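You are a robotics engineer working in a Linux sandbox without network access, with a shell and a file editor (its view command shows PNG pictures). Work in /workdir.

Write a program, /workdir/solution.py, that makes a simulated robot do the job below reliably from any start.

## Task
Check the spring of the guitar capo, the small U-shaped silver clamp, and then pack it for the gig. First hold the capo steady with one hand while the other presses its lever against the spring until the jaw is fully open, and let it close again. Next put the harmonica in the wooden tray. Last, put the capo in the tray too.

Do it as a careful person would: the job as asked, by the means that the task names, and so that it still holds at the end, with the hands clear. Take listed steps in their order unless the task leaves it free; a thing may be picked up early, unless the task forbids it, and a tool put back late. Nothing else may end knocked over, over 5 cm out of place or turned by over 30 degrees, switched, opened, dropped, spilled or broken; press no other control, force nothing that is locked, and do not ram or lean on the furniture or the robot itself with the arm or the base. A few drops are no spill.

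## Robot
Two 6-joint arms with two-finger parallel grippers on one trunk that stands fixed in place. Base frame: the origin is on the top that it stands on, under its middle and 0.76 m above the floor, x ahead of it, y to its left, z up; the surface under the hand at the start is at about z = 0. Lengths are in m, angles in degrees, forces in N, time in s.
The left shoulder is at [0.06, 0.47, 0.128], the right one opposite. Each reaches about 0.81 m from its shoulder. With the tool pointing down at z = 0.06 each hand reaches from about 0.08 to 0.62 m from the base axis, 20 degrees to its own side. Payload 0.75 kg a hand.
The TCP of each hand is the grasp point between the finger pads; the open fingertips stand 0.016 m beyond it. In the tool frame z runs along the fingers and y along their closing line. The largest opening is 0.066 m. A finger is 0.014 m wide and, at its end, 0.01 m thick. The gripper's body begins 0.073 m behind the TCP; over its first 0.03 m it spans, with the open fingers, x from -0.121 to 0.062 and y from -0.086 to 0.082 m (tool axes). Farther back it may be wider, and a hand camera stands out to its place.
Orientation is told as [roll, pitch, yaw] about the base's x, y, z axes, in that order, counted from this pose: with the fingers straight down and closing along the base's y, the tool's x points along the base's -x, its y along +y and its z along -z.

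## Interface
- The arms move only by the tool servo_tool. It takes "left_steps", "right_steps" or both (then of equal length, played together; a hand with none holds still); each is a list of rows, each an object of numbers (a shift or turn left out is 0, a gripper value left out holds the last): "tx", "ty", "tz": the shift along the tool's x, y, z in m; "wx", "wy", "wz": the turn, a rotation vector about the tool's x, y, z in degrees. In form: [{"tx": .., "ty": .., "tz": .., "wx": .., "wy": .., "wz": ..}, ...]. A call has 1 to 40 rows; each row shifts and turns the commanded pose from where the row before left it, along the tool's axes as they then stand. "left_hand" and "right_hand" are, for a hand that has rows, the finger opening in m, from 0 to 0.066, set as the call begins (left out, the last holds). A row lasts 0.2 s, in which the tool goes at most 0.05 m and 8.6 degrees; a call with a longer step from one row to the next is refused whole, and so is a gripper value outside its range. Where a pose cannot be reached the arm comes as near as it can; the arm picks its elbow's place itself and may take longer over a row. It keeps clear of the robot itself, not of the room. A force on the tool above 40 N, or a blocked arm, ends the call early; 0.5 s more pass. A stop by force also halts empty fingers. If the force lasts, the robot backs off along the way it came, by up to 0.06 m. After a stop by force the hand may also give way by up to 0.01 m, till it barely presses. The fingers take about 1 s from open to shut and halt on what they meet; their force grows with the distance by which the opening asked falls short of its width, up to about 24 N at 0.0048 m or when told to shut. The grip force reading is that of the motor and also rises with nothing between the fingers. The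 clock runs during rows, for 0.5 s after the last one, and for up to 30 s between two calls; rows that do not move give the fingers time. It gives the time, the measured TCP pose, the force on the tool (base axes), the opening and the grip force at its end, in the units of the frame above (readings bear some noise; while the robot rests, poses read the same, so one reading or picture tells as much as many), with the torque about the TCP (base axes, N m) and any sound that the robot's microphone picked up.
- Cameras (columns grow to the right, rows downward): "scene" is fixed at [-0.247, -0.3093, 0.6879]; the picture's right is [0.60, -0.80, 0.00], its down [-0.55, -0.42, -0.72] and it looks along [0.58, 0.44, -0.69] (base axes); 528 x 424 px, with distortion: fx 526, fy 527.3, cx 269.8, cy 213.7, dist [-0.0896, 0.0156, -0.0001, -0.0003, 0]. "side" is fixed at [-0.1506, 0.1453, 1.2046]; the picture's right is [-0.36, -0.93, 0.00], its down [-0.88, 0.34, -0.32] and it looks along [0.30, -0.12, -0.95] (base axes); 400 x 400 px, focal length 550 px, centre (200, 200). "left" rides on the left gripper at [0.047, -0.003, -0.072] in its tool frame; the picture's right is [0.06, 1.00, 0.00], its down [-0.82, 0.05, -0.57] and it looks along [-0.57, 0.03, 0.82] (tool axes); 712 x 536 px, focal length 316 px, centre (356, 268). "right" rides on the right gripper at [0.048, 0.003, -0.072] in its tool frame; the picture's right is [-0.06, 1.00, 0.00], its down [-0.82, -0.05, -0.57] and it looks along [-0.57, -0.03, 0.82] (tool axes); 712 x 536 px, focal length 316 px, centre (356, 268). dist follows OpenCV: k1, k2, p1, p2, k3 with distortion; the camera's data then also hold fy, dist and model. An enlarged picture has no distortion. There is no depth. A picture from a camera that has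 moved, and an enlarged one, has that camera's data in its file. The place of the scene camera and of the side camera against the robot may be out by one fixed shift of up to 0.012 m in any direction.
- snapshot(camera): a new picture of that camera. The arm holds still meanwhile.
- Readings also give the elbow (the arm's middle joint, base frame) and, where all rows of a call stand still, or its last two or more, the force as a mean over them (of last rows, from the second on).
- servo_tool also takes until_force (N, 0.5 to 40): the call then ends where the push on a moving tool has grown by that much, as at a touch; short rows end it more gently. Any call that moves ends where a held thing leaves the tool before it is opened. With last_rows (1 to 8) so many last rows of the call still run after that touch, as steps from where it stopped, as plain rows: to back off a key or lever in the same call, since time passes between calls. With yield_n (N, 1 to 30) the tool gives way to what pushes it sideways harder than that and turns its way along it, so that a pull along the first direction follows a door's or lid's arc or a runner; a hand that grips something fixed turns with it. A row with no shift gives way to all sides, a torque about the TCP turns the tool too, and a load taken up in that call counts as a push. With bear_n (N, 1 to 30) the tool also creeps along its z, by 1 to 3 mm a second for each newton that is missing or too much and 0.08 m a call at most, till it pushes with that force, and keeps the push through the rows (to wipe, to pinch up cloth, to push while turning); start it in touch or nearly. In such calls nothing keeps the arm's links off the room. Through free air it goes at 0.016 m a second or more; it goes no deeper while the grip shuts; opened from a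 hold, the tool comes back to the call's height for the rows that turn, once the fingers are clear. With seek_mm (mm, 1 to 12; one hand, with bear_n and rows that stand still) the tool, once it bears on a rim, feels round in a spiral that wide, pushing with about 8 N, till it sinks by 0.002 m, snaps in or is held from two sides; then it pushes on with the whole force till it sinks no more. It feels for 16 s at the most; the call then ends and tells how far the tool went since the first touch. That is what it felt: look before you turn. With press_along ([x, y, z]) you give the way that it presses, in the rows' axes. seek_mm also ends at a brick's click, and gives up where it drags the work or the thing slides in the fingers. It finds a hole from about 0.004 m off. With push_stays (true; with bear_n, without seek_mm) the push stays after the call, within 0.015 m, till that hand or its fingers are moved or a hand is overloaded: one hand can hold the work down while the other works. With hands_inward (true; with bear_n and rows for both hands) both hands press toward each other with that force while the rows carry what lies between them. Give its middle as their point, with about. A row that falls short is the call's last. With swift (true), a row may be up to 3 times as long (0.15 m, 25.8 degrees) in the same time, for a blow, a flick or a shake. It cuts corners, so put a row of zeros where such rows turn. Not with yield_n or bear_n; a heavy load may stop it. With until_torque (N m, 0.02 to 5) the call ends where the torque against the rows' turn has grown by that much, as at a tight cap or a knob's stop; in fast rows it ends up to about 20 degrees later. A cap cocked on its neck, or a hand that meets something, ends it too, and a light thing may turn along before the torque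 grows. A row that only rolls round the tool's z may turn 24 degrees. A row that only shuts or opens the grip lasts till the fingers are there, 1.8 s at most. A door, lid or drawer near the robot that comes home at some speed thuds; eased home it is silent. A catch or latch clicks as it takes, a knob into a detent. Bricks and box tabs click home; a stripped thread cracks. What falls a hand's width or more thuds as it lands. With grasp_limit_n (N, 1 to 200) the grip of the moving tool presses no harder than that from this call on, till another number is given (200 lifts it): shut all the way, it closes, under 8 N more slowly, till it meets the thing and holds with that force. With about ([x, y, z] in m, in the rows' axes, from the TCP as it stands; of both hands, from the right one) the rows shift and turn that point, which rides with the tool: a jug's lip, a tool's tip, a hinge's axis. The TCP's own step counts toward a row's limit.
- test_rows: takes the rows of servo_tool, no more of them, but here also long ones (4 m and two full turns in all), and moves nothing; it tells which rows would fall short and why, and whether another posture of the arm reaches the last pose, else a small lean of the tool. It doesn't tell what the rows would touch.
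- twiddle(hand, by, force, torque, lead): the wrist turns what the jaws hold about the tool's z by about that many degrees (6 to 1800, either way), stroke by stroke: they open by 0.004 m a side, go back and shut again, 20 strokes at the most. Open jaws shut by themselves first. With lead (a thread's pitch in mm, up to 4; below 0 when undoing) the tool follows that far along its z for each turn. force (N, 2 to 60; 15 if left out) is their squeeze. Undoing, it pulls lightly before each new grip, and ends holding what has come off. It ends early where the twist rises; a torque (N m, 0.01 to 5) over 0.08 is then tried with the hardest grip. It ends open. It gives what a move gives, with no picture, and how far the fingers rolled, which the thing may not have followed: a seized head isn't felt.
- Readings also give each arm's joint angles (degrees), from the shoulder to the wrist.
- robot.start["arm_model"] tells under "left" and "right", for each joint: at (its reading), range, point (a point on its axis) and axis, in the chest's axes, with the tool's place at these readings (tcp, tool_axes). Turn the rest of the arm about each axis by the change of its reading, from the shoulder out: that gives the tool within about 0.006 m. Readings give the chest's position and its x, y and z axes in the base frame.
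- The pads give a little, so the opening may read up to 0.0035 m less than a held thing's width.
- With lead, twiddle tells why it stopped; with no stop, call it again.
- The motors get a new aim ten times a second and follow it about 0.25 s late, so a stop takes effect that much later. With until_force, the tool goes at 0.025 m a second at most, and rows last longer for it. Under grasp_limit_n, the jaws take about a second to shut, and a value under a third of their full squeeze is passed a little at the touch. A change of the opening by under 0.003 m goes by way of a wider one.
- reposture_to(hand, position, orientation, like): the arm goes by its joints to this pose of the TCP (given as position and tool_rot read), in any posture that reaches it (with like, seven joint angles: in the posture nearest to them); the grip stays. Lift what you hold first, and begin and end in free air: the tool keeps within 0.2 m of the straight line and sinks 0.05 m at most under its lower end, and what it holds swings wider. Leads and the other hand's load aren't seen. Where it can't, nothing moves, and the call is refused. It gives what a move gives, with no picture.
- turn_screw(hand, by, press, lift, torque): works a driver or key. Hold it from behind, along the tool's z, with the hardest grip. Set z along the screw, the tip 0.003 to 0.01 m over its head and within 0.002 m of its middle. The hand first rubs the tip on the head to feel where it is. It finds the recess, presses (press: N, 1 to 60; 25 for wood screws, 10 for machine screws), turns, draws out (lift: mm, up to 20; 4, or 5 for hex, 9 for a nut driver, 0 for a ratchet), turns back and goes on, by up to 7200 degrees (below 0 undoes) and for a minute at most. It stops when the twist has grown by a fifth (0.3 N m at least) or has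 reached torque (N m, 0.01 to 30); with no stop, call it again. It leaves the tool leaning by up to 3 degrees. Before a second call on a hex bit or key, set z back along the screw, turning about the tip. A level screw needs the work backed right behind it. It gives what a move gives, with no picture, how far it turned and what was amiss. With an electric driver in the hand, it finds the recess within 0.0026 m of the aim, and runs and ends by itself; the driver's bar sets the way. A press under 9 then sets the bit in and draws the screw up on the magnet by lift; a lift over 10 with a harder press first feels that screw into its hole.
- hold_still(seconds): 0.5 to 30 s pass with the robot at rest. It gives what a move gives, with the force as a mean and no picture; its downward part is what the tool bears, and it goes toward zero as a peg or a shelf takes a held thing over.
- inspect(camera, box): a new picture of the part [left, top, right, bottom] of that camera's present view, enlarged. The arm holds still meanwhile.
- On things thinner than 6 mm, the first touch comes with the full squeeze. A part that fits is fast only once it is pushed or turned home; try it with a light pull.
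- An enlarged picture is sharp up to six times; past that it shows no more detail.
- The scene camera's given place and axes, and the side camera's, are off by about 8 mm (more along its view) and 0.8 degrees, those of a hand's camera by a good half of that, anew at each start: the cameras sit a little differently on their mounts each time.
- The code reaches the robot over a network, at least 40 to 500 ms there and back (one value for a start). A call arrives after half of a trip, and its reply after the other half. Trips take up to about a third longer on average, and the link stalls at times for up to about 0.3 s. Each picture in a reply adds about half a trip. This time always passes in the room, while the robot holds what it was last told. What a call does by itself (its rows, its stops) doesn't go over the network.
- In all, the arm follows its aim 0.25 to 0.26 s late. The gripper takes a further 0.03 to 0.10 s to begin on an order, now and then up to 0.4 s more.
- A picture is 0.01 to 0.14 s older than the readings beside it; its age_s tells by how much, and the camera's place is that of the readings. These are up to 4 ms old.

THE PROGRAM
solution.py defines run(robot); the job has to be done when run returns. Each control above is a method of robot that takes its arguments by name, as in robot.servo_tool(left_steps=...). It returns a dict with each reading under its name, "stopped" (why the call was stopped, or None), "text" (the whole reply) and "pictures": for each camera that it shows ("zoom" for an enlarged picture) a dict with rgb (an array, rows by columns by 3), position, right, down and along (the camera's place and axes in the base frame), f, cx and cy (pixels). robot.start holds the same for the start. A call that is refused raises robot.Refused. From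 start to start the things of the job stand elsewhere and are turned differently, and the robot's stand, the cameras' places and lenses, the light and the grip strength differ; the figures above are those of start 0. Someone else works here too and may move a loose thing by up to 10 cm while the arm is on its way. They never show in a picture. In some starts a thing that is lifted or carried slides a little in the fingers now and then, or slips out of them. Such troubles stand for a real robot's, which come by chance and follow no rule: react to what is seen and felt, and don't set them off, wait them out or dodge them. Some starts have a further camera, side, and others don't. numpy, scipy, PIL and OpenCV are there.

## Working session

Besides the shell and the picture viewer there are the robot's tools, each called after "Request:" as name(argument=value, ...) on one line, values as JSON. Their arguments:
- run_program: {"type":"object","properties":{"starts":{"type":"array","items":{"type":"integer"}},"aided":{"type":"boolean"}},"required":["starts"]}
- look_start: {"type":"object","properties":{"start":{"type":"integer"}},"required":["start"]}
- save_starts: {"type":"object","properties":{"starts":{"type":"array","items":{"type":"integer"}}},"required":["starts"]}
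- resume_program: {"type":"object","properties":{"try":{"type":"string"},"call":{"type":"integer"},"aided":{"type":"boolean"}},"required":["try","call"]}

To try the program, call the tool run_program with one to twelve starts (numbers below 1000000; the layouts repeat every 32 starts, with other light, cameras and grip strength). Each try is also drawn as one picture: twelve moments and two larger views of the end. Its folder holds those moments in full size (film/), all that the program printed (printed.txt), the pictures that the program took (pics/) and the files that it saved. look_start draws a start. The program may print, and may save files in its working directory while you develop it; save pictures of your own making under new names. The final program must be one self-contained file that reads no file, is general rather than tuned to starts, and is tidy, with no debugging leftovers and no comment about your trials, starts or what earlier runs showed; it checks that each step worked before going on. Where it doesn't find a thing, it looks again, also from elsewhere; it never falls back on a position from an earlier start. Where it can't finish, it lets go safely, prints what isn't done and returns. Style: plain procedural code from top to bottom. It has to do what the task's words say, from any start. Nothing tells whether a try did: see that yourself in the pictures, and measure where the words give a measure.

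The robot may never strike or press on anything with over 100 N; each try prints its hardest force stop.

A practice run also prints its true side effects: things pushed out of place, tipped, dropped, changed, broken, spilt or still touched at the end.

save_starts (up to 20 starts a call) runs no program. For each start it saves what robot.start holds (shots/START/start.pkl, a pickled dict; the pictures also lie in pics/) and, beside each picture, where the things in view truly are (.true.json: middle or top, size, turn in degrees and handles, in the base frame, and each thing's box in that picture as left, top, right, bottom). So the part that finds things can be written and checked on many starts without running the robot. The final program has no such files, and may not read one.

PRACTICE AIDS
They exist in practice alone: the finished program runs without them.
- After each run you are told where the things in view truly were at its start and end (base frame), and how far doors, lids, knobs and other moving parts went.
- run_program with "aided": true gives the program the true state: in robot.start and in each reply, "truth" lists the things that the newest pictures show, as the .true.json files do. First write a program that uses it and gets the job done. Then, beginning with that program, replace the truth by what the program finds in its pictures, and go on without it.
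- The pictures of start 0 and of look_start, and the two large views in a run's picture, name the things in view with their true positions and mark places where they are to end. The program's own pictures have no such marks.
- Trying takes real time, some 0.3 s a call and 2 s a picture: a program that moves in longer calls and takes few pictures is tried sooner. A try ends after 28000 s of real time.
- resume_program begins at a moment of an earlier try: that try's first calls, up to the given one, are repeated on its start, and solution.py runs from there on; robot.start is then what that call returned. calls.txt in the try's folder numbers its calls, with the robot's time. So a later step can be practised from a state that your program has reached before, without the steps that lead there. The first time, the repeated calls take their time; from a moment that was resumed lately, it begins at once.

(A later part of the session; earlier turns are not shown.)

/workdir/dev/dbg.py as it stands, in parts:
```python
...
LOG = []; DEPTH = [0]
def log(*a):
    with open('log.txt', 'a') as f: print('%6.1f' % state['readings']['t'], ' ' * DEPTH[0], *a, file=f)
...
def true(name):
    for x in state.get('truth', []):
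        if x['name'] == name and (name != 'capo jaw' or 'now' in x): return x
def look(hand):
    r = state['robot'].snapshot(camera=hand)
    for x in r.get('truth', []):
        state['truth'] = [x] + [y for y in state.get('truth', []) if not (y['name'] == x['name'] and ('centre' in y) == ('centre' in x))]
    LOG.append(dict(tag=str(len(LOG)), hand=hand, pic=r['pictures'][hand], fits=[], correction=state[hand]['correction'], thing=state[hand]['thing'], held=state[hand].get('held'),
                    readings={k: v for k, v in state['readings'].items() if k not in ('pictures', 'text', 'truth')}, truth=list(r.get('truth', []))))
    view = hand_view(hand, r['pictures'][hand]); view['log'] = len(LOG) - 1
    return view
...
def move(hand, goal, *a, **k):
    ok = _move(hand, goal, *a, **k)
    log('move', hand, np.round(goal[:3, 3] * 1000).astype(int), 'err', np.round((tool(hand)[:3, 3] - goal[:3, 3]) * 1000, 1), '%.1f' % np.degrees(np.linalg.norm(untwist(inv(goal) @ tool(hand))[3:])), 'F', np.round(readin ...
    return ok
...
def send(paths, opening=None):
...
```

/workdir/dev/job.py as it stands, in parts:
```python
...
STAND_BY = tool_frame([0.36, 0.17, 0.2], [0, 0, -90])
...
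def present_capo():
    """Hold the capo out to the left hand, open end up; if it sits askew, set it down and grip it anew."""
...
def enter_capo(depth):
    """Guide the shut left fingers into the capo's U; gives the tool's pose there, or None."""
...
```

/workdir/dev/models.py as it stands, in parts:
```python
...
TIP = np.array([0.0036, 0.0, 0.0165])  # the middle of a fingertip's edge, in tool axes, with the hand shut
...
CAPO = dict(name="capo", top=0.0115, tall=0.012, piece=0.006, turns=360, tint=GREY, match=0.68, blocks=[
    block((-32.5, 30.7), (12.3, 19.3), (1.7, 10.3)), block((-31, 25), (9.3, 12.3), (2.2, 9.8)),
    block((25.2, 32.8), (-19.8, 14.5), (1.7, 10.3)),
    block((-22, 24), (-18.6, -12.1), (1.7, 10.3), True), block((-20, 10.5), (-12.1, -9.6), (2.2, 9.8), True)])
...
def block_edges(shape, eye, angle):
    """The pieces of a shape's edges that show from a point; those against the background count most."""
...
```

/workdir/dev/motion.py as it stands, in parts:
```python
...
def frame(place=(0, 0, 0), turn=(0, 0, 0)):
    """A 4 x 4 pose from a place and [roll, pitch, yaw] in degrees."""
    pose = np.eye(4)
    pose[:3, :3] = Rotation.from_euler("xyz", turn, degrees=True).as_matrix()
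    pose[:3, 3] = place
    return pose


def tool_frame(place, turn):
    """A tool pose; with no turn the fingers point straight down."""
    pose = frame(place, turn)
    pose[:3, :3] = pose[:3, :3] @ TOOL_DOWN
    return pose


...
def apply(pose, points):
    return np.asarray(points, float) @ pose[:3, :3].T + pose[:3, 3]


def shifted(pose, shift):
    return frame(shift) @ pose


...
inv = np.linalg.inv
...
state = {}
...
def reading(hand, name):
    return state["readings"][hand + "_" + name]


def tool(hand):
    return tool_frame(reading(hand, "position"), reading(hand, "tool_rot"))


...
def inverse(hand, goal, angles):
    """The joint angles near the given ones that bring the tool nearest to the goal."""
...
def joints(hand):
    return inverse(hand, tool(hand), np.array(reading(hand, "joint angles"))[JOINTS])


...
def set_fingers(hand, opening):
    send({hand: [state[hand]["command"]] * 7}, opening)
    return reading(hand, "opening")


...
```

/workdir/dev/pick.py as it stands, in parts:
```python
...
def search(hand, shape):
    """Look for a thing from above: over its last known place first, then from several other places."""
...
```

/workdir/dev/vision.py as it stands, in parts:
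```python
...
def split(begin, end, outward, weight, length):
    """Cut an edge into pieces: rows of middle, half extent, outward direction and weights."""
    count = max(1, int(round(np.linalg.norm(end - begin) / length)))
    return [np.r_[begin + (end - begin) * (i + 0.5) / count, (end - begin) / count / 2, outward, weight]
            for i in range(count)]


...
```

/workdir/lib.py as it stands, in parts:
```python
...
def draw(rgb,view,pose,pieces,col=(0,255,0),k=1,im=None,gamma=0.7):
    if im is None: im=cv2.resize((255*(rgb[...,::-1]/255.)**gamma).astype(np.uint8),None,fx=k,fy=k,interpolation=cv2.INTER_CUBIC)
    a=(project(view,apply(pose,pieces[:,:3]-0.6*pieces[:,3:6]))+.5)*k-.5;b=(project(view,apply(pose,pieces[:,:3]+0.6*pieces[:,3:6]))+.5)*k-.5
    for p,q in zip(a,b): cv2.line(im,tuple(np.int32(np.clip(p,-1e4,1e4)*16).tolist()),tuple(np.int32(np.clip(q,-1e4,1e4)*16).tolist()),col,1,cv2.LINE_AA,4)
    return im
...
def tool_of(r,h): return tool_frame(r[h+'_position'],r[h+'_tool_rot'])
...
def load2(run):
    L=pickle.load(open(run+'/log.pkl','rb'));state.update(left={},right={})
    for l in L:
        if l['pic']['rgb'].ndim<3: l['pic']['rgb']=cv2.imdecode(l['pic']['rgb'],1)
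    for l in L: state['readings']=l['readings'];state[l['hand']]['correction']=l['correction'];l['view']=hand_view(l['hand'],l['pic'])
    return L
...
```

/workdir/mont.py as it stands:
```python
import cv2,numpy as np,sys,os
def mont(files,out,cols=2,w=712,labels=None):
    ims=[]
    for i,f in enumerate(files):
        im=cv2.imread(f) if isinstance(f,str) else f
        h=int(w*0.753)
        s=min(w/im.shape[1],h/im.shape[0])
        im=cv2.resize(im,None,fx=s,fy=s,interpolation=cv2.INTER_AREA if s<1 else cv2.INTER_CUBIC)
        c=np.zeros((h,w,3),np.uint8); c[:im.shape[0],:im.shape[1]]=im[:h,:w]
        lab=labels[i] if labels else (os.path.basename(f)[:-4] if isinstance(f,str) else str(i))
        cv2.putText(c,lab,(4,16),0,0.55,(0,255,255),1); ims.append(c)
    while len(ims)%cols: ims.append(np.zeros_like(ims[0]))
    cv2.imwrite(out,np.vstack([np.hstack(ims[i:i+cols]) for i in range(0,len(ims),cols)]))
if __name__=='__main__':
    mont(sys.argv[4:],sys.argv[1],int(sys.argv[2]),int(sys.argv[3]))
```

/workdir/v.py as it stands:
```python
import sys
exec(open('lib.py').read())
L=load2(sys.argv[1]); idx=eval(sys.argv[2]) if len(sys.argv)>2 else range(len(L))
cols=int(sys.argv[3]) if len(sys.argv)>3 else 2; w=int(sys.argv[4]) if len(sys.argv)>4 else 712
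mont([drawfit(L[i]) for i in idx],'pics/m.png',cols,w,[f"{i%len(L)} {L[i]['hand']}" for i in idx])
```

```bash
cd /workdir; python rep.py 018; for s in 6 8 5 18; do echo == $s; grep -E 'FIT.*capo|< enter_capo|< press_lever' runs/018_start$s/log.txt | awk '/< /{print $1,$3,($4=="None"?"None":"ok");next} {if(substr($0,8,4)=="   F"||1){for(i=1;i<=NF;i++)if($i=="m")m=$(i+1); if($3!=p)printf "%s:%s ",$3,m; p=$3}}'; done
```

```text
runs/018_start5 | t 430.8 search 4 downF 1 enter 2 enterF 0 trayF 0 setdown 2 seenF 0 jaw ['0.44', '26.8', '0.65']
   m c:.85 .85 .86 t:.13 .87 .88 h:.25 .58 .71 | in tray (-20.7 15.8 32.0) (33.8 -25.8 0.4)
   press first 4.7 max 50.6/52.1 last 10.5/4.1   press first 4.8 max 24.1/30.4 last 2.6/5.7  held x/z/tilt 11/19/-1 13/19/-2 13/18/-3 11/19/-2 12/18/-2 5/25/-2 6/25/-2 5/25/-3 11/18/-2 11/18/-2
    164.3 STOPPED stopped in row 3 (left hand): the held thing left the tool; the commanded pose is now the measur
runs/018_start6 | t 255.0 search 6 downF 0 enter 0 enterF 0 trayF 0 setdown 2 seenF 0 jaw []
   m c:.37 .43 .52 | in tray
  held x/z/tilt 17/23/-7 16/22/-10 17/20/-12 17/20/-12 12/18/2 16/23/-6 15/23/-3
    85.7 STOPPED stopped in row 1 (right hand): the held thing left the tool; the commanded pose is now the measur
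    123.2 STOPPED stopped in row 6 (right hand): the held thing left the tool; the commanded pose is now the measu
    157.2 STOPPED stopped in row 1 (right hand): the held thing left the tool; the commanded pose is now the measu
    199.6 STOPPED stopped in row 1 (right hand): the held thing left the tool; the commanded pose is now the measu
runs/018_start8 | t 468.8 search 2 downF 0 enter 5 enterF 0 trayF 0 setdown 2 seenF 0 jaw ['1.03', '2.21', 'None', '1.73', '1.28']
   m c:.58 .63 .63 | in tray
   press first 5.2 max 46.2/46.4 last 41.9/43.2   press first 4.4 max 46.5/46.4 last 42.0/43.2   press first 37.7 max 37.9/17.6 last 37.9/14.4   press first 4.8 max 33.3/33.6 last 27.5/30.4   press first 4.3 max 36.3/36.8 last 30.1/33.6  held x/z/tilt 15/18/-3 15/18/-2 15/18/-1 13/18/-1 13/18/-1 12/18/0 12/17/2 2/16/24 14/19/-5 13/19/-4 13/19/-3 11/19/0 10/19/2
    243.5 STOPPED stopped in row 5 (left hand): the held thing left the tool; the commanded pose is now the measur
runs/018_start13 | t 317.8 search 3 downF 0 enter 1 enterF 0 trayF 0 setdown 2 seenF 0 jaw ['26.3', '1.80']
   m c:.87 .87 .88 t:.78 .83 .85 h:.22 .71 .74 | in tray (-21.5 22.9 32.3) (33.5 -21.3 -2.2)
   press first 4.6 max 35.7/43.2 last 9.9/4.5  held x/z/tilt 14/18/-1 14/17/-3 14/17/-2 -2/24/1 4/24/3 4/25/4 15/15/-10 14/14/-10
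    160.2 STOPPED stopped in row 10 (left hand): the held thing left the tool; the commanded pose is now the measu
runs/018_start18 | t 414.8 search 7 downF 2 enter 1 enterF 0 trayF 0 setdown 2 seenF 1 jaw ['25.4', '1.40']
   m c:.09 .26 .83 t:.41 .79 .79 h:.73 .75 .79 | in tray (-29.6 -13.6 33.3) (41.1 -0.9 88.4)
   press first 4.8 max 23.8/30.4 last 2.6/5.4  held x/z/tilt 11/18/1 12/19/-2 12/18/-2 -9/26/-1 -4/24/0 -4/23/0 -4/23/-0 10/20/-0 11/18/-0
    275.6 STOPPED stopped in row 1 (left hand): the held thing left the tool; the commanded pose is now the measur
runs/018_start23 | t 330.0 search 4 downF 1 enter 1 enterF 0 trayF 0 setdown 2 seenF 0 jaw ['25.1', '1.88']
   m c:.88 .88 .92 t:.49 .85 .85 h:.22 .40 .64 | in tray (-19.1 5.8 33.5) (53.3 -39.7 2.4)
   press first 4.3 max 27.2/40.0 last 1.9/5.6  held x/z/tilt 13/18/-3 12/19/-2 12/19/-2 -3/24/-0 -4/24/-0 -4/24/0 11/18/-2 11/20/-3
== 6
1:0.83 2:0.90 3:0.88 4:0.96 5:0.97 6:0.85 7:0.82 8:0.87 9:0.97 10:0.96 11:0.87 12:0.92 13:0.92 14:0.94 15:0.98 16:0.94 17:0.90 18:0.97 19:0.96 20:0.84 21:0.90 22:0.96 23:0.97 24:0.96 25:0.92 26:0.96 27:0.95 28:0.95 == 8
1:0.95 2:0.91 3:0.91 4:0.97 5:0.98 6:0.88 7:0.85 8:0.87 9:0.98 70.3 enter_capo ok
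100.7 press_lever None
10:0.99 11:0.98 12:0.83 13:0.94 14:0.94 15:0.98 145.6 enter_capo ok
183.4 press_lever None
16:0.99 17:0.97 18:0.86 19:0.82 20:0.79 21:0.98 231.6 enter_capo ok
239.2 press_lever None
22:0.70 23:0.63 24:0.98 25:0.94 26:0.94 27:0.89 28:0.92 29:0.98 30:0.91 31:0.89 32:0.89 33:0.99 347.3 enter_capo ok
365.8 press_lever None
34:0.99 35:0.97 36:0.90 37:0.91 38:0.90 39:0.96 410.4 enter_capo ok
428.1 press_lever None
40:0.97 == 5
1:0.95 2:0.93 3:0.91 4:0.96 5:0.98 6:0.90 7:0.93 8:0.92 9:0.99 83.5 enter_capo ok
160.0 press_lever None
10:0.98 11:0.98 12:0.93 13:0.92 14:0.92 15:0.98 208.5 enter_capo ok
16:0.98 247.6 press_lever ok
17:0.98 34:1.00 35:0.98 36:0.98 37:0.95 == 18
1:0.91 2:0.26 3:0.94 4:0.91 5:0.89 6:0.90 7:0.94 8:0.97 9:0.94 10:0.96 11:0.96 12:0.97 112.7 enter_capo ok
13:1.00 148.6 press_lever ok
14:0.98 46:0.97 47:0.98 48:0.96 
```

```bash
cd /workdir && cat > pr.py <<'E'
import sys,re
for d in sys.argv[1:]:
    on=False;print('==',d);last=''
    for l in open('runs/'+d+'/log.txt'):
        if 'move left' in l: last=l
        if '> press_lever' in l: on=True;print(' '.join(last.split()[:1]),re.search(r'err.*?F \[.*?\]',last)[0],end=': ')
        if on and 'fingers left' in l: print('%.0f/%.0f'%tuple(1e3*float(x) for x in l.split()[3:5]),end=' ')
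        if on and 'SOUND' in l: print('THUD',end=' ')
        if on and '< jaw' in l: print('A='+l.split()[-1][:4],end=' ')
        if on and 'STOPPED' in l: print('STOP',end=' ')
        if '< press_lever' in l: on=False;print()
E
python pr.py 018_start{8,5,13,18,23}; cut -c1-140 runs/018_start6/log.txt | sed -n '/< come_down True/,$p' | grep -v '> \|FIT' | head -48
```

```text
== 018_start8
70.3 err [-0.4 -0.2  0.5] 0.2 F [-9 12  3]: 8/5 11/7 14/11 18/14 21/18 24/21 27/23 30/26 34/30 THUD 37/33 40/35 43/42 46/46 
145.6 err [0.5 3.3 1.2] 0.5 F [-11  16   4]: 8/4 11/8 14/11 18/14 21/17 24/20 27/23 30/26 THUD 34/29 37/31 40/35 43/42 46/46 
231.6 err [-5.1 -3.9  4.9] 0.9 F [-2 16 10]: 8/38 11/38 14/38 18/38 
347.3 err [1.9 2.  1.8] 0.2 F [-11  17   6]: 8/5 11/7 14/10 18/14 21/18 24/20 27/24 30/28 34/33 
410.4 err [0.6 1.8 1.5] 0.4 F [-10  16   3]: 8/4 11/7 14/10 18/14 21/16 24/20 27/23 30/26 34/30 THUD 37/36 
== 018_start5
83.5 err [ 0.5  0.3 -1.1] 0.4 F [-10  14   5]: 8/5 11/8 14/11 18/14 21/17 24/20 27/23 30/27 THUD 34/29 37/30 40/35 43/42 46/45 50/48 52/51 49/48 46/45 42/41 39/39 36/35 33/32 30/28 26/25 23/23 20/21 17/17 14/14 10/11 7/10 4/10 0/10 
208.5 err [ 0.1 -0.   0.6] 0.1 F [-7 10  1]: 8/5 11/8 14/10 18/14 21/17 24/20 27/23 THUD 30/24 A=26.8 28/23 25/24 22/18 18/18 15/12 12/12 9/6 6/3 0/0 
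== 018_start13
92.7 err [1.4 2.3 0.6] 0.4 F [-11  18   3]: 8/5 11/8 14/11 18/14 21/18 24/21 27/24 30/27 34/30 THUD 37/33 40/35 43/36 A=26.3 40/38 36/36 33/32 30/29 27/28 24/25 20/22 17/19 14/15 11/12 8/10 4/10 0/9 
== 018_start18
112.7 err [ 1.  -0.7  0.7] 0.2 F [-10  14   2]: 8/5 11/8 14/10 18/13 21/16 24/20 27/23 THUD 30/24 A=25.4 28/23 25/23 21/17 18/17 15/11 12/11 9/5 5/3 0/0 
== 018_start23
92.9 err [ 0.2 -0.3 -0.5] 0.3 F [-7 10  4]: 8/4 11/7 14/10 18/13 21/16 24/19 27/22 30/24 THUD 34/26 37/27 40/27 A=25.1 31/25 28/23 25/20 22/20 18/14 15/13 12/8 9/8 6/2 0/0 
  27.4     < come_down True
  29.7     fingers right 0.0000 0.0093 32.9
  31.9     move right [410 -78  42] err [-1.7 -0.9 -5.8] 0.3 F [-1 -1 -8] open 0.0087
  31.9     < measure_held True held (16.7 13.8 22.8 | 179.5 -7.2 -179.6)
  31.9    < pick_up True
  35.6    move right [408 -79  70] err [-1.3 -0.7  0.6] 0.1 F [-2 -2 -9] open 0.0087
  38.7    move right [ 427 -106   73] err [0.4 1.5 2.1] 0.6 F [-18 -16  -4] open 0.0087
  40.9     move right [ 427 -106   35] err [ 0.  -0.6  2.5] 0.1 F [3 3 5] open 0.0087
  42.5     move right [ 427 -106   35] err [ 0.3 -0.4 -0.6] 0.3 F [-1 -1  4] open 0.0087
  44.5     move right [ 427 -106   23] err [-0.2  0.2 -0.5] 0.2 F [2 3 5] open 0.0087
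  46.9     fingers right 0.0177 0.0181 0.1
  49.6     move right [ 426 -106  120] err [-1.7 -1.1 -4.9] 0.3 F [-1 -1 -8] open 0.0181
  49.6    < set_down None
  52.0      fingers right 0.0660 0.066 0.2
  52.0      move right [ 380 -120  230] err [-0.1 -2.4  1.9] 0.2 F [-1 -3 -9] open 0.066
  52.0     < search (430.7 -144.3 -0.0 | 0.0 0.0 -4.7)
  59.5      fingers right 0.0500 0.0498 0.0
  59.5      move right [ 444 -131  108] err [-2.   1.6  2.2] 0.3 F [3 4 6] open 0.0498
  63.9      move right [ 435 -117   56] err [ 2.   2.1 -0.7] 0.4 F [3 2 6] open 0.0498
  68.1      fingers right 0.0200 0.0198 0.0
  68.1      move right [ 428 -106   29] err [-1.2 -1.3 -0.1] 0.2 F [4 3 5] open 0.0198
  69.7      move right [ 428 -106   29] err [ 0.8  1.1 -0.7] 0.2 F [-14 -13  -1] open 0.0198
  71.2      move right [ 428 -106   29] err [-0.3 -0.  -0.8] 0.5 F [14 15 -1] open 0.0198
  75.0      move right [ 426 -102   12] err [ 1.4 -0.9  1.1] 0.3 F [3 3 6] open 0.0198
  76.5      move right [ 426 -102   12] err [ 0.6 -1.2 -0.7] 0.3 F [-13 -14  -2] open 0.0198
  76.5     < come_down True
  79.0     fingers right 0.0000 0.0098 33.1
  81.2     move right [ 426 -102   42] err [-1.7  0.5 -3.7] 0.5 F [-1 -2 -8] open 0.0089
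  81.2     < measure_held True held (16.1 14.3 22.1 | -179.2 -10.5 -179.9)
  81.2    < pick_up True
  84.7    move right [ 424 -102   70] err [-0.6  0.3  1.5] 0.1 F [-1  0 -8] open 0.0001
  85.7      STOPPED stopped in row 1 (right hand): the held thing left the tool; the commanded pose is now the measured one
  85.7      move right [ 424 -101  120] err [ -0.2  -0.2 -47.5] 0.0 F [1 1 1] open 0.0001
  88.5      fingers right 0.0660 0.0662 0.0
  88.5      move right [ 381 -115  230] err [ 0.2 -0.4 -2.8] 0.3 F [ 0 -1 -8] open 0.0662
  88.5     < search (465.3 -110.3 -0.0 | 0.0 0.0 -13.7)
  95.6      fingers right 0.0500 0.0499 0.0
  95.6      move right [ 481 -100  108] err [-1.7 -2.1  1.7] 0.5 F [-20 -16  -3] open 0.0499
 100.1      move right [462 -91  56] err [1.3 1.8 3. ] 0.3 F [4 2 6] open 0.0499
 104.4      fingers right 0.0200 0.0201 0.1
 104.4      move right [461 -80  30] err [-1.4 -0.2 -6.3] 0.5 F [-5 -5  2] open 0.0201
 105.9      move right [461 -80  30] err [-0.2  0.1 -3.3] 0.5 F [ 1  2 -7] open 0.0201
 107.4      move right [461 -80  30] err [-0.1 -0.4 -2.2] 0.4 F [ 3  2 -7] open 0.0201
 109.0      move right [461 -80  30] err [ 0.7  0.1 -0.3] 0.0 F [ 3  3 -5] open 0.0201
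 113.2      move right [459 -76  12] err [2.6 1.1 7.5] 0.7 F [4 3 5] open 0.0201
 114.7      move right [459 -76  12] err [-0.2 -0.8 -0.8] 0.4 F [5 4 5] open 0.0201
 114.7     < come_down True
 117.0     fingers right 0.0000 0.0098 33.1
```

```bash
cd /workdir && cat > t20.py <<'E'
import sys
exec(open('lib.py').read())
def wire(o):
    P=[]
    for s in (-1,1):
        n,f=TIP+[.0051,s*o/2,0],TIP+[-.0051,s*o/2,0]
        P+=split(n,f,[0,0,1],[1,1],.003)+split(n,n+[.006,s*.0141,-.03],[0,s,0],[1,1],.003)+split(f,f+[-.0102,s*.0141,-.03],[0,s,0],[1,1],.003)
    return np.array(P)
ims=[];lab=[]
for run in sys.argv[1:]:
    L=load2('runs/'+run);capoL=None
    for i,n in enumerate(L):
        if not n['fits'] or n['fits'][0][0]['name']!='capo': continue
        if n['hand']=='left': capoL=n['fits'][0][3][0];continue
        if capoL is None: continue
        rel=inv(capoL)@tool_of(n['readings'],'left')
        if np.linalg.norm(apply(rel,TIP))>.05: continue
        b=max(n['fits'],key=lambda f:f[3][2])[3];capoR=b[0]
        im=draw(n['pic']['rgb'],n['view'],capoR@rel,wire(n['readings']['left_opening']),(0,0,255),k=2)
        im=draw(None,n['view'],capoR,block_edges(CAPO,apply(inv(capoR),n['view']['camera'][:3,3]),b[1]),k=2,im=im)
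        ims.append(im[:400,290:790]);lab.append(run[9:]+' %d'%i)
mont(ims,'pics/m.png',5,310,lab)
E
python t20.py 018_start{8,5,13,18,23}; cp pics/m.png pics/a.png; python v.py runs/018_start8 "[6,7,8,18,19,20]" 3 520
```

```text
(no output)
```

View /workdir/pics/a.png

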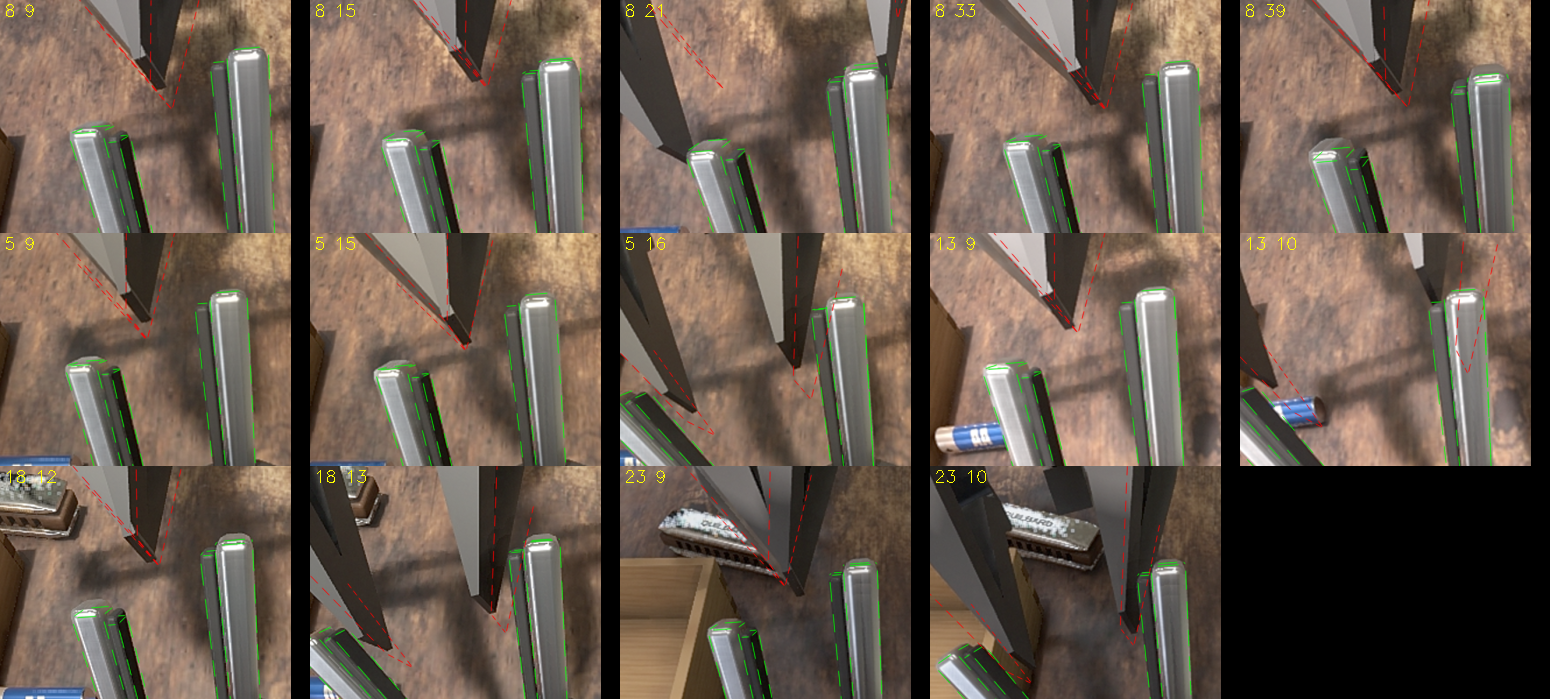

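View /workdir/pics/m.png

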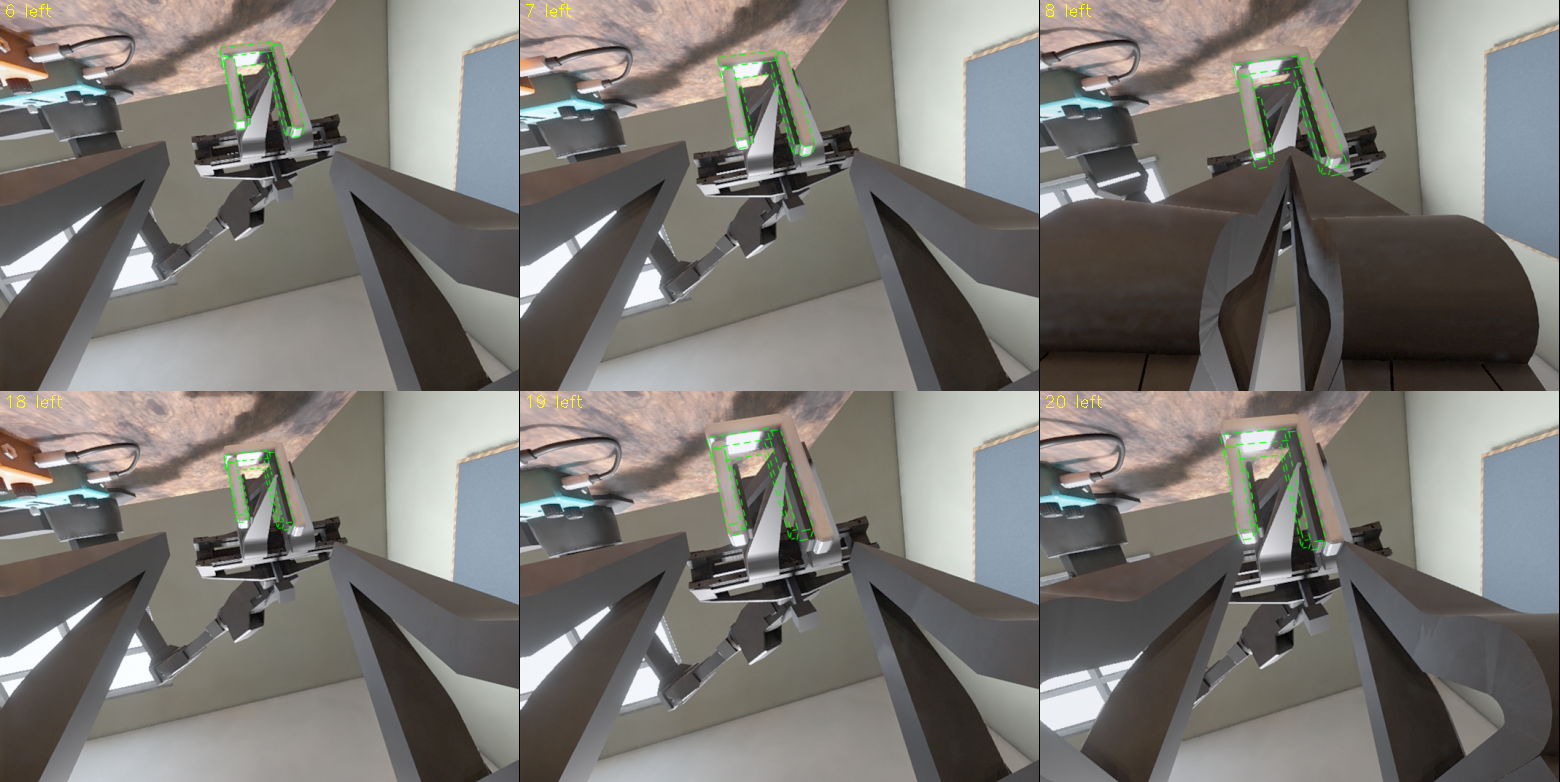

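```bash
cd /workdir && cat mk.sh && cat > dev/p8.py <<'E'

def rel():
    return inv(tool('right') @ state['right']['held']) @ tool('left')
def experiment(delta, psi, tip, steps, pitch=55):
    global PRESS, PRESENTED
    PRESS = frame(np.array(tip) / 1000, [0, delta, psi]) @ frame(-TIP)
    PRESENTED = tool_frame([0.41, -0.06, 0.095 + 0.002 * (pitch - 55)], [0, pitch, -90])
    log('EXP', delta, psi, tip)
    if not present_capo(): return
    inside = enter_capo(0)
    if inside is not None:
        lead = state["left"]["command"] - joints("left"); r0 = apply(rel(), TIP); l0 = apply(tool('left'), TIP); R = (tool('right') @ state['right']['held'])[:3, :3]
        look('right')
        for asked in steps:
            along = frame([0, -np.clip(asked - 0.01, 0, 0.02) / 2, 0])
            send({"left": [inverse("left", inside @ along, joints("left")) + lead] * 5}, asked)
            look('right')
            log('STEP', len(LOG) - 1, '%.0f/%.1f' % (asked * 1e3, reading('left', 'opening') * 1e3), 'jaw', true('capo jaw')['now'], 'rel', np.round((apply(rel(), TIP) - r0) * 1e3, 1),
                'left', np.round((apply(tool('left'), TIP) - l0) @ R * 1e3, 1), 'ro', reading('right', 'opening'))
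            if asked > 0.02 and reading('left', 'opening') > asked - 0.001 and asked == max(steps): break
    outward = (tool("right") @ state["right"]["held"])[:3, :2] @ -PRESS[:2, 2]
    move("left", shifted(tool("left"), 0.03 * outward / np.linalg.norm(outward)), stride=0.005)
    move("left", tool("left") @ frame([0, 0, -0.05]))
    move("left", STAND_BY, stride=0.035)
def check_spring():
    set_fingers('left', 0)
    for a in (0.004, 0.008, 0.0112, 0.0144, 0.0176, 0.021):
        send({'left': [state['left']['command']] * 5}, a); log('STEP free', a, reading('left', 'opening'))
    S = (0.008, 0.014, 0.02, 0.026, 0.032, 0.036, 0.02, 0.01, 0)
    experiment(55, 15, (-19, 0.5, 8), S)
    experiment(55, 15, (-16, 1.3, 10.5), S)
    experiment(55, 5, (-15.5, -1.5, 8), S)
    experiment(30, 0, (-14, -1, 9), S, 72)
    experiment(30, 8, (-15, 0, 11), S, 72)
    return False
E
cat dev/dbg.py dev/p8.py > dev/x.py; sh mk.sh dev/x.py; grep -E 'FIT (17|18|19|20|21) |measure_held' runs/018_start8/log.txt | cut -c1-150 | sed -n '8,30p' | grep -v '> ' | tail -17
```

```text
cd /workdir; cat dev/motion.py dev/vision.py dev/models.py dev/find.py dev/pick.py dev/job.py "$@" > solution.py
 141.4    < measure_held True held (13.3 15.0 18.3 | -178.2 -1.4 -179.8)
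 197.9     FIT 17 capo (395.1 -38.8 91.6 | 1.0 55.5 -90.3) jaw 0.0 m 0.97 s 0.53 TRUE [0.396, -0.047, 0.096] -87.0 -0.0
 197.9     FIT 17 capo (394.8 -38.2 91.3 | -0.1 51.6 -90.0) jaw 0.0 m 0.98 s 0.49 TRUE [0.396, -0.047, 0.096] -87.0 -0.0
 197.9     FIT 17 capo (395.3 -38.9 92.0 | 1.9 56.8 -90.4) jaw 0.0 m 0.97 s 0.53 TRUE [0.396, -0.047, 0.096] -87.0 -0.0
 197.9     FIT 17 capo (395.1 -36.9 88.2 | 0.6 30.8 -90.8) jaw -0.0 m 0.82 s 0.58 TRUE [0.396, -0.047, 0.096] -87.0 -0.0
 197.9     FIT 17 capo (395.0 -35.7 91.9 | -0.5 67.0 -91.4) jaw 0.0 m 0.94 s 0.52 TRUE [0.396, -0.047, 0.096] -87.0 -0.0
 197.9    < measure_held True held (11.5 14.7 18.0 | -178.7 0.5 179.9)
 207.7    FIT 18 capo (406.3 -65.0 93.8 | 6.0 56.3 -84.6) jaw -0.0 m 0.86 s 1.00 TRUE [0.396, -0.048, 0.098] -88.0 -0.0
 217.7    FIT 19 capo (402.0 -60.0 94.0 | 4.0 56.1 -85.3) jaw -0.0 m 0.82 s 1.00 TRUE [0.396, -0.048, 0.1] -87.0 -0.0
 227.2    FIT 20 capo (404.3 -63.5 92.7 | 8.4 58.7 -80.7) jaw 0.0 m 0.79 s 0.97 TRUE [0.399, -0.056, 0.097] -83.0 -0.0
 227.2     FIT 21 capo (398.0 -47.9 92.6 | 4.3 56.3 -87.3) jaw -0.0 m 0.98 s 0.53 TRUE [0.399, -0.056, 0.096] -83.0 -0.0
 227.2     FIT 21 capo (397.5 -47.3 91.7 | 2.3 51.9 -87.0) jaw -0.0 m 0.97 s 0.51 TRUE [0.399, -0.056, 0.096] -83.0 -0.0
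 227.2     FIT 21 capo (398.2 -48.0 92.9 | 5.4 57.8 -87.2) jaw -0.0 m 0.98 s 0.52 TRUE [0.399, -0.056, 0.096] -83.0 -0.0
 227.2     FIT 21 capo (398.0 -47.4 89.1 | 3.7 29.1 -88.6) jaw 0.0 m 0.74 s 0.53 TRUE [0.399, -0.056, 0.096] -83.0 -0.0
 227.2     FIT 21 capo (398.7 -50.1 83.8 | 8.6 70.0 -83.9) jaw -0.0 m 0.86 s 0.41 TRUE [0.399, -0.056, 0.096] -83.0 -0.0
 227.2    < measure_held True held (11.5 15.0 17.3 | -178.4 2.0 179.5)
 255.1    < measure_held True held (1.8 14.7 16.3 | -179.1 23.8 -179.8)
```

Request:
run_program(starts=[8], aided=true)

```text
start 8: the program ran to its end; ended at 393 s after 200 calls; force stops 0; side effects: none; picture: runs/019_start8/film.png
truly, at the start (base frame, m): guitar capo middle [0.388, -0.003, 0.006], turned -19.0 degrees; capo jaw middle [0.383, -0.016, 0.006], turned to -0.0 degrees (shut 0.0, open 25.0); harmonica middle [0.19, 0.235, 0.011], turned 30.0 degrees; wooden tray top [0.17, 0.03, 0.006], turned 0.0 degrees; drive gain knob middle [0.166, -0.148, 0.043], turned to 135.0 degrees (shut 0.0, open 270.0); aa battery middle [0.3, 0.0, 0.007], turned 0.0 degrees; drive tone knob middle [0.166, -0.182, 0.043], turned to 135.0 degrees (shut 0.0, open 270.0); patch lead plug middle [0.199, -0.181, 0.018], turned -90.0 degrees; wooden tray middle [0.17, 0.03, 0.023], turned 0.0 degrees; patch lead middle [0.258, -0.225, 0.011]; drive pedal middle [0.13, -0.165, 0.018], turned -90.0 degrees; drive pedal footswitch middle [0.094, -0.165, 0.046], slid to -0.0 (shut 0.0, open 0.002); power strip switch middle [0.502, 0.365, 0.04], turned to 12.0 degrees (shut -12.0, open 12.0); echo time knob middle [0.166, -0.268, 0.043], turned to 135.0 degrees (shut 0.0, open 270.0); patch lead plug middle [0.199,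 -0.269, 0.018], turned -90.0 degrees; echo mix knob middle [0.166, -0.302, 0.043], turned to 135.0 degrees (shut 0.0, open 270.0)
truly, at the end (base frame, m): guitar capo middle [0.409, -0.115, 0.006], turned -86.0 degrees; capo jaw middle [0.394, -0.116, 0.006], turned to -0.0 degrees (shut 0.0, open 25.0); harmonica middle [0.19, 0.235, 0.011], turned 30.0 degrees; wooden tray top [0.17, 0.03, 0.006], turned 0.0 degrees; patch lead middle [0.258, -0.225, 0.011]; patch lead plug middle [0.199, -0.269, 0.018], turned -90.0 degrees; power strip switch middle [0.502, 0.365, 0.04], turned to 12.0 degrees (shut -12.0, open 12.0); patch lead plug middle [0.199, -0.181, 0.018], turned -90.0 degrees; echo time knob middle [0.166, -0.268, 0.043], turned to 135.0 degrees (shut 0.0, open 270.0); drive tone knob middle [0.166, -0.182, 0.043], turned to 135.0 degrees (shut 0.0, open 270.0); echo mix knob middle [0.166, -0.302, 0.043], turned to 135.0 degrees (shut 0.0, open 270.0); pick tin middle [0.27, 0.52, 0.012], turned 0.0 degrees; guitar pick middle [0.285, 0.521, 0.005], turned -180.0 degrees; drive gain knob middle [0.166, -0.148, 0.043], turned to 135.0 degrees (shut 0.0, open 270.0); guitar pick middle [0.255, 0.519, 0.005], turned 0.0 degrees; echo pedal middle [0.13, -0.285, 0.018], turned -90.0 degrees
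truly, parts that move: capo jaw turns from 0 (shut) to 25 (open) degrees: -0 at the start, -0 to 25 on the way, -0 at the end; drive gain knob turns from 0 (shut) to 270 (open) degrees: 135 at the start, 135 to 135 on the way, 135 at the end; drive tone knob turns from 0 (shut) to 270 (open) degrees: 135 at the start, 135 to 135 on the way, 135 at the end; drive pedal footswitch slides from 0 (shut) to 2 (open) mm: -0 at the start, -0 to -0 on the way, -0 at the end; power strip switch turns from -12 (shut) to 12 (open) degrees: 12 at the start, 12 to 12 on the way, 12 at the end; echo time knob turns from 0 (shut) to 270 (open) degrees: 135 at the start, 135 to 135 on the way, 135 at the end; echo mix knob turns from 0 (shut) to 270 (open) degrees: 135 at the start, 135 to 135 on the way, 135 at the end
Not done: check the capo's spring; put the harmonica in the tray; put the capo in the tray
```

```bash
cd /workdir && grep -E 'EXP|STEP|STOPPED|enter_capo None' runs/019_start8/log.txt | cut -c8-130; grep -B1 '< enter_capo (' runs/019_start8/log.txt | grep move | cut -c1-120
```

```text
 STEP free 0.004 0.004
 STEP free 0.008 0.0078
 STEP free 0.0112 0.0111
 STEP free 0.0144 0.0142
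 STEP free 0.0176 0.018
 STEP free 0.021 0.0211
 EXP 55 15 (-19, 0.5, 8)
 STEP 11 8/4.4 jaw 2.4 rel [ 0.6 -0.9 -0.2] left [ 0.8 -0.5  0.3] ro 0.0089
 STEP 12 14/10.6 jaw 9.3 rel [-0.  -3.7 -0.2] left [ 1.  -1.6  1.5] ro 0.0089
 STEP 13 20/15.7 jaw 14.9 rel [ 0.1 -6.4 -0.2] left [ 2.4 -2.6  2.5] ro 0.0089
 STEP 14 26/22.2 jaw 20.3 rel [-0.2 -7.8 -0.3] left [ 2.6 -3.1  2.7] ro 0.0089
 STEP 15 32/27.2 jaw 25.0 rel [ 0.6 -9.3 -0.4] left [ 3.7 -4.6  2.6] ro 0.0089
 STEP 16 36/32.1 jaw 21.9 rel [-2.5 -6.7 -0.1] left [ 0.8 -1.9  2.8] ro 0.0089
 STEP 17 20/20.4 jaw -0.0 rel [-4.8 -1.8  0.1] left [-0.9 -0.9  1.3] ro 0.0089
 STEP 18 10/10.8 jaw -0.0 rel [-6.4  2.5  0.4] left [-3.   2.7  1. ] ro 0.0089
 STEP 19 0/0.0 jaw -0.0 rel [-8.   8.4  0.5] left [-5.2  7.4  0.6] ro 0.0089
 EXP 55 15 (-16, 1.3, 10.5)
 STEP 26 8/7.8 jaw -0.0 rel [0.7 0.9 1.2] left [1.2 0.1 0.7] ro 0.0089
 STEP 27 14/14.1 jaw -0.0 rel [0.6 1.6 2. ] left [1.5 0.9 1.1] ro 0.0089
 STEP 28 20/20.1 jaw -0.0 rel [ 1.5 -0.   2.8] left [ 2.3 -0.8  1.6] ro 0.0089
 STEP 29 26/26.2 jaw -0.0 rel [ 2.4 -3.3  2. ] left [ 4.1 -3.6  0.9] ro 0.0089
 STEP 30 32/32.7 jaw -0.0 rel [ 4.  -6.2  1.7] left [ 6.3 -5.9  0.6] ro 0.0089
 STEP 31 36/36.4 jaw -0.0 rel [ 4.1 -7.5  2.1] left [ 5.9 -6.5  1.2] ro 0.0089
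 EXP 55 5 (-15.5, -1.5, 8)
 STEP 38 8/5.1 jaw 2.9 rel [ 0.1 -0.3 -0.3] left [ 0.7 -0.2  0.4] ro 0.0089
 STEP 39 14/10.3 jaw 9.2 rel [ 0.7 -3.   0.1] left [ 1.6 -1.5  1.8] ro 0.0089
 STEP 40 20/17.0 jaw 16.5 rel [ 0.8 -5.9 -0.1] left [ 2.7 -3.3  2.5] ro 0.0089
 STEP 41 26/21.8 jaw 21.4 rel [ 1.5 -7.8 -0.3] left [ 4.2 -5.6  1.8] ro 0.0089
 STEP 42 32/28.4 jaw 22.6 rel [  1.7 -11.9   0. ] left [  5.5 -10.3   2.1] ro 0.0092
 STEP 43 36/36.1 jaw -0.0 rel [  4.3 -15.6   1. ] left [  5.2 -12.7   3.3] ro 0.0088
 EXP 30 0 (-14, -1, 9)
 STEP 50 8/4.2 jaw 5.8 rel [-0.4 -2.1  0.4] left [ 0.1 -1.   1.2] ro 0.0088
 STEP 51 14/9.7 jaw 13.3 rel [-0.2 -4.3  0.7] left [ 0.5 -2.   2.1] ro 0.0088
 STEP 52 20/14.6 jaw 20.1 rel [ 0.3 -6.9  0.4] left [ 1.8 -3.3  2.7] ro 0.0088
 STEP 53 26/19.4 jaw 25.0 rel [ 0.2 -8.7  0.4] left [ 2.1 -4.5  2.8] ro 0.0088
 STEP 54 32/21.5 jaw 25.0 rel [ 0.5 -8.3  0.1] left [ 3.  -5.3  2. ] ro 0.0089
 STEP 55 36/21.6 jaw 25.0 rel [ 0.2 -9.   0.4] left [ 3.5 -6.7  1.2] ro 0.0089
 STEP 56 20/15.5 jaw 19.1 rel [-0.2 -7.2  0.5] left [ 3.2 -5.9  0.9] ro 0.0088
 STEP 57 10/5.1 jaw 6.7 rel [-0.8 -2.7  0.5] left [ 1.2 -2.5  0.1] ro 0.0088
 STEP 58 0/0.0 jaw -0.0 rel [-1.9  0.1  1.4] left [-0.3 -0.7  0.4] ro 0.0088
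 EXP 30 8 (-15, 0, 11)
 STEP 65 8/4.7 jaw 4.7 rel [ 0.7 -1.3  1. ] left [ 1.1 -1.1  1.6] ro 0.0088
 STEP 66 14/9.8 jaw 11.6 rel [ 1.2 -4.2  1.2] left [ 2.2 -2.8  3. ] ro 0.0088
 STEP 67 20/15.5 jaw 18.7 rel [ 1.4 -7.1  1.6] left [ 3.2 -4.8  3.9] ro 0.0089
 STEP 68 26/20.4 jaw 25.0 rel [ 2.3 -9.1  1.6] left [ 4.6 -6.9  4. ] ro 0.0088
 STEP 69 32/22.3 jaw 25.0 rel [ 2.3 -8.7  1.7] left [ 5.1 -7.3  3.6] ro 0.0088
 STEP 70 36/22.3 jaw 25.0 rel [ 2.1 -8.7  1.4] left [ 3.5 -7.2  3.4] ro 0.0088
 STEP 71 20/15.1 jaw 18.6 rel [ 1.4 -6.9  1.5] left [ 3.1 -6.8  3. ] ro 0.0088
 STEP 72 10/6.2 jaw 6.7 rel [ 1.2 -2.7  2.3] left [ 1.7 -3.3  3.1] ro 0.0088
 STEP 73 0/0.0 jaw -0.0 rel [2.2 0.4 3.6] left [ 1.1 -2.   3.6] ro 0.0088
  94.8   move left [398 -12 138] err [0.9 0.1 0.8] 0.3 F [-11  11   2] open 0.0
 157.8   move left [398 -39 121] err [ 0.6 -0.6  2.2] 0.3 F [-9 14  6] open 0.0002
 208.3   move left [400 -16 126] err [3.4 1.9 0.1] 0.3 F [-12  17   3] open 0.0
 263.5   move left [402 -30 156] err [ 0.9 -0.1 -2.2] 0.6 F [-9 11  2] open 0.0002
 325.2   move left [400 -27 163] err [3.7 2.4 0.6] 0.3 F [-10  15   2] open 0.0001
```

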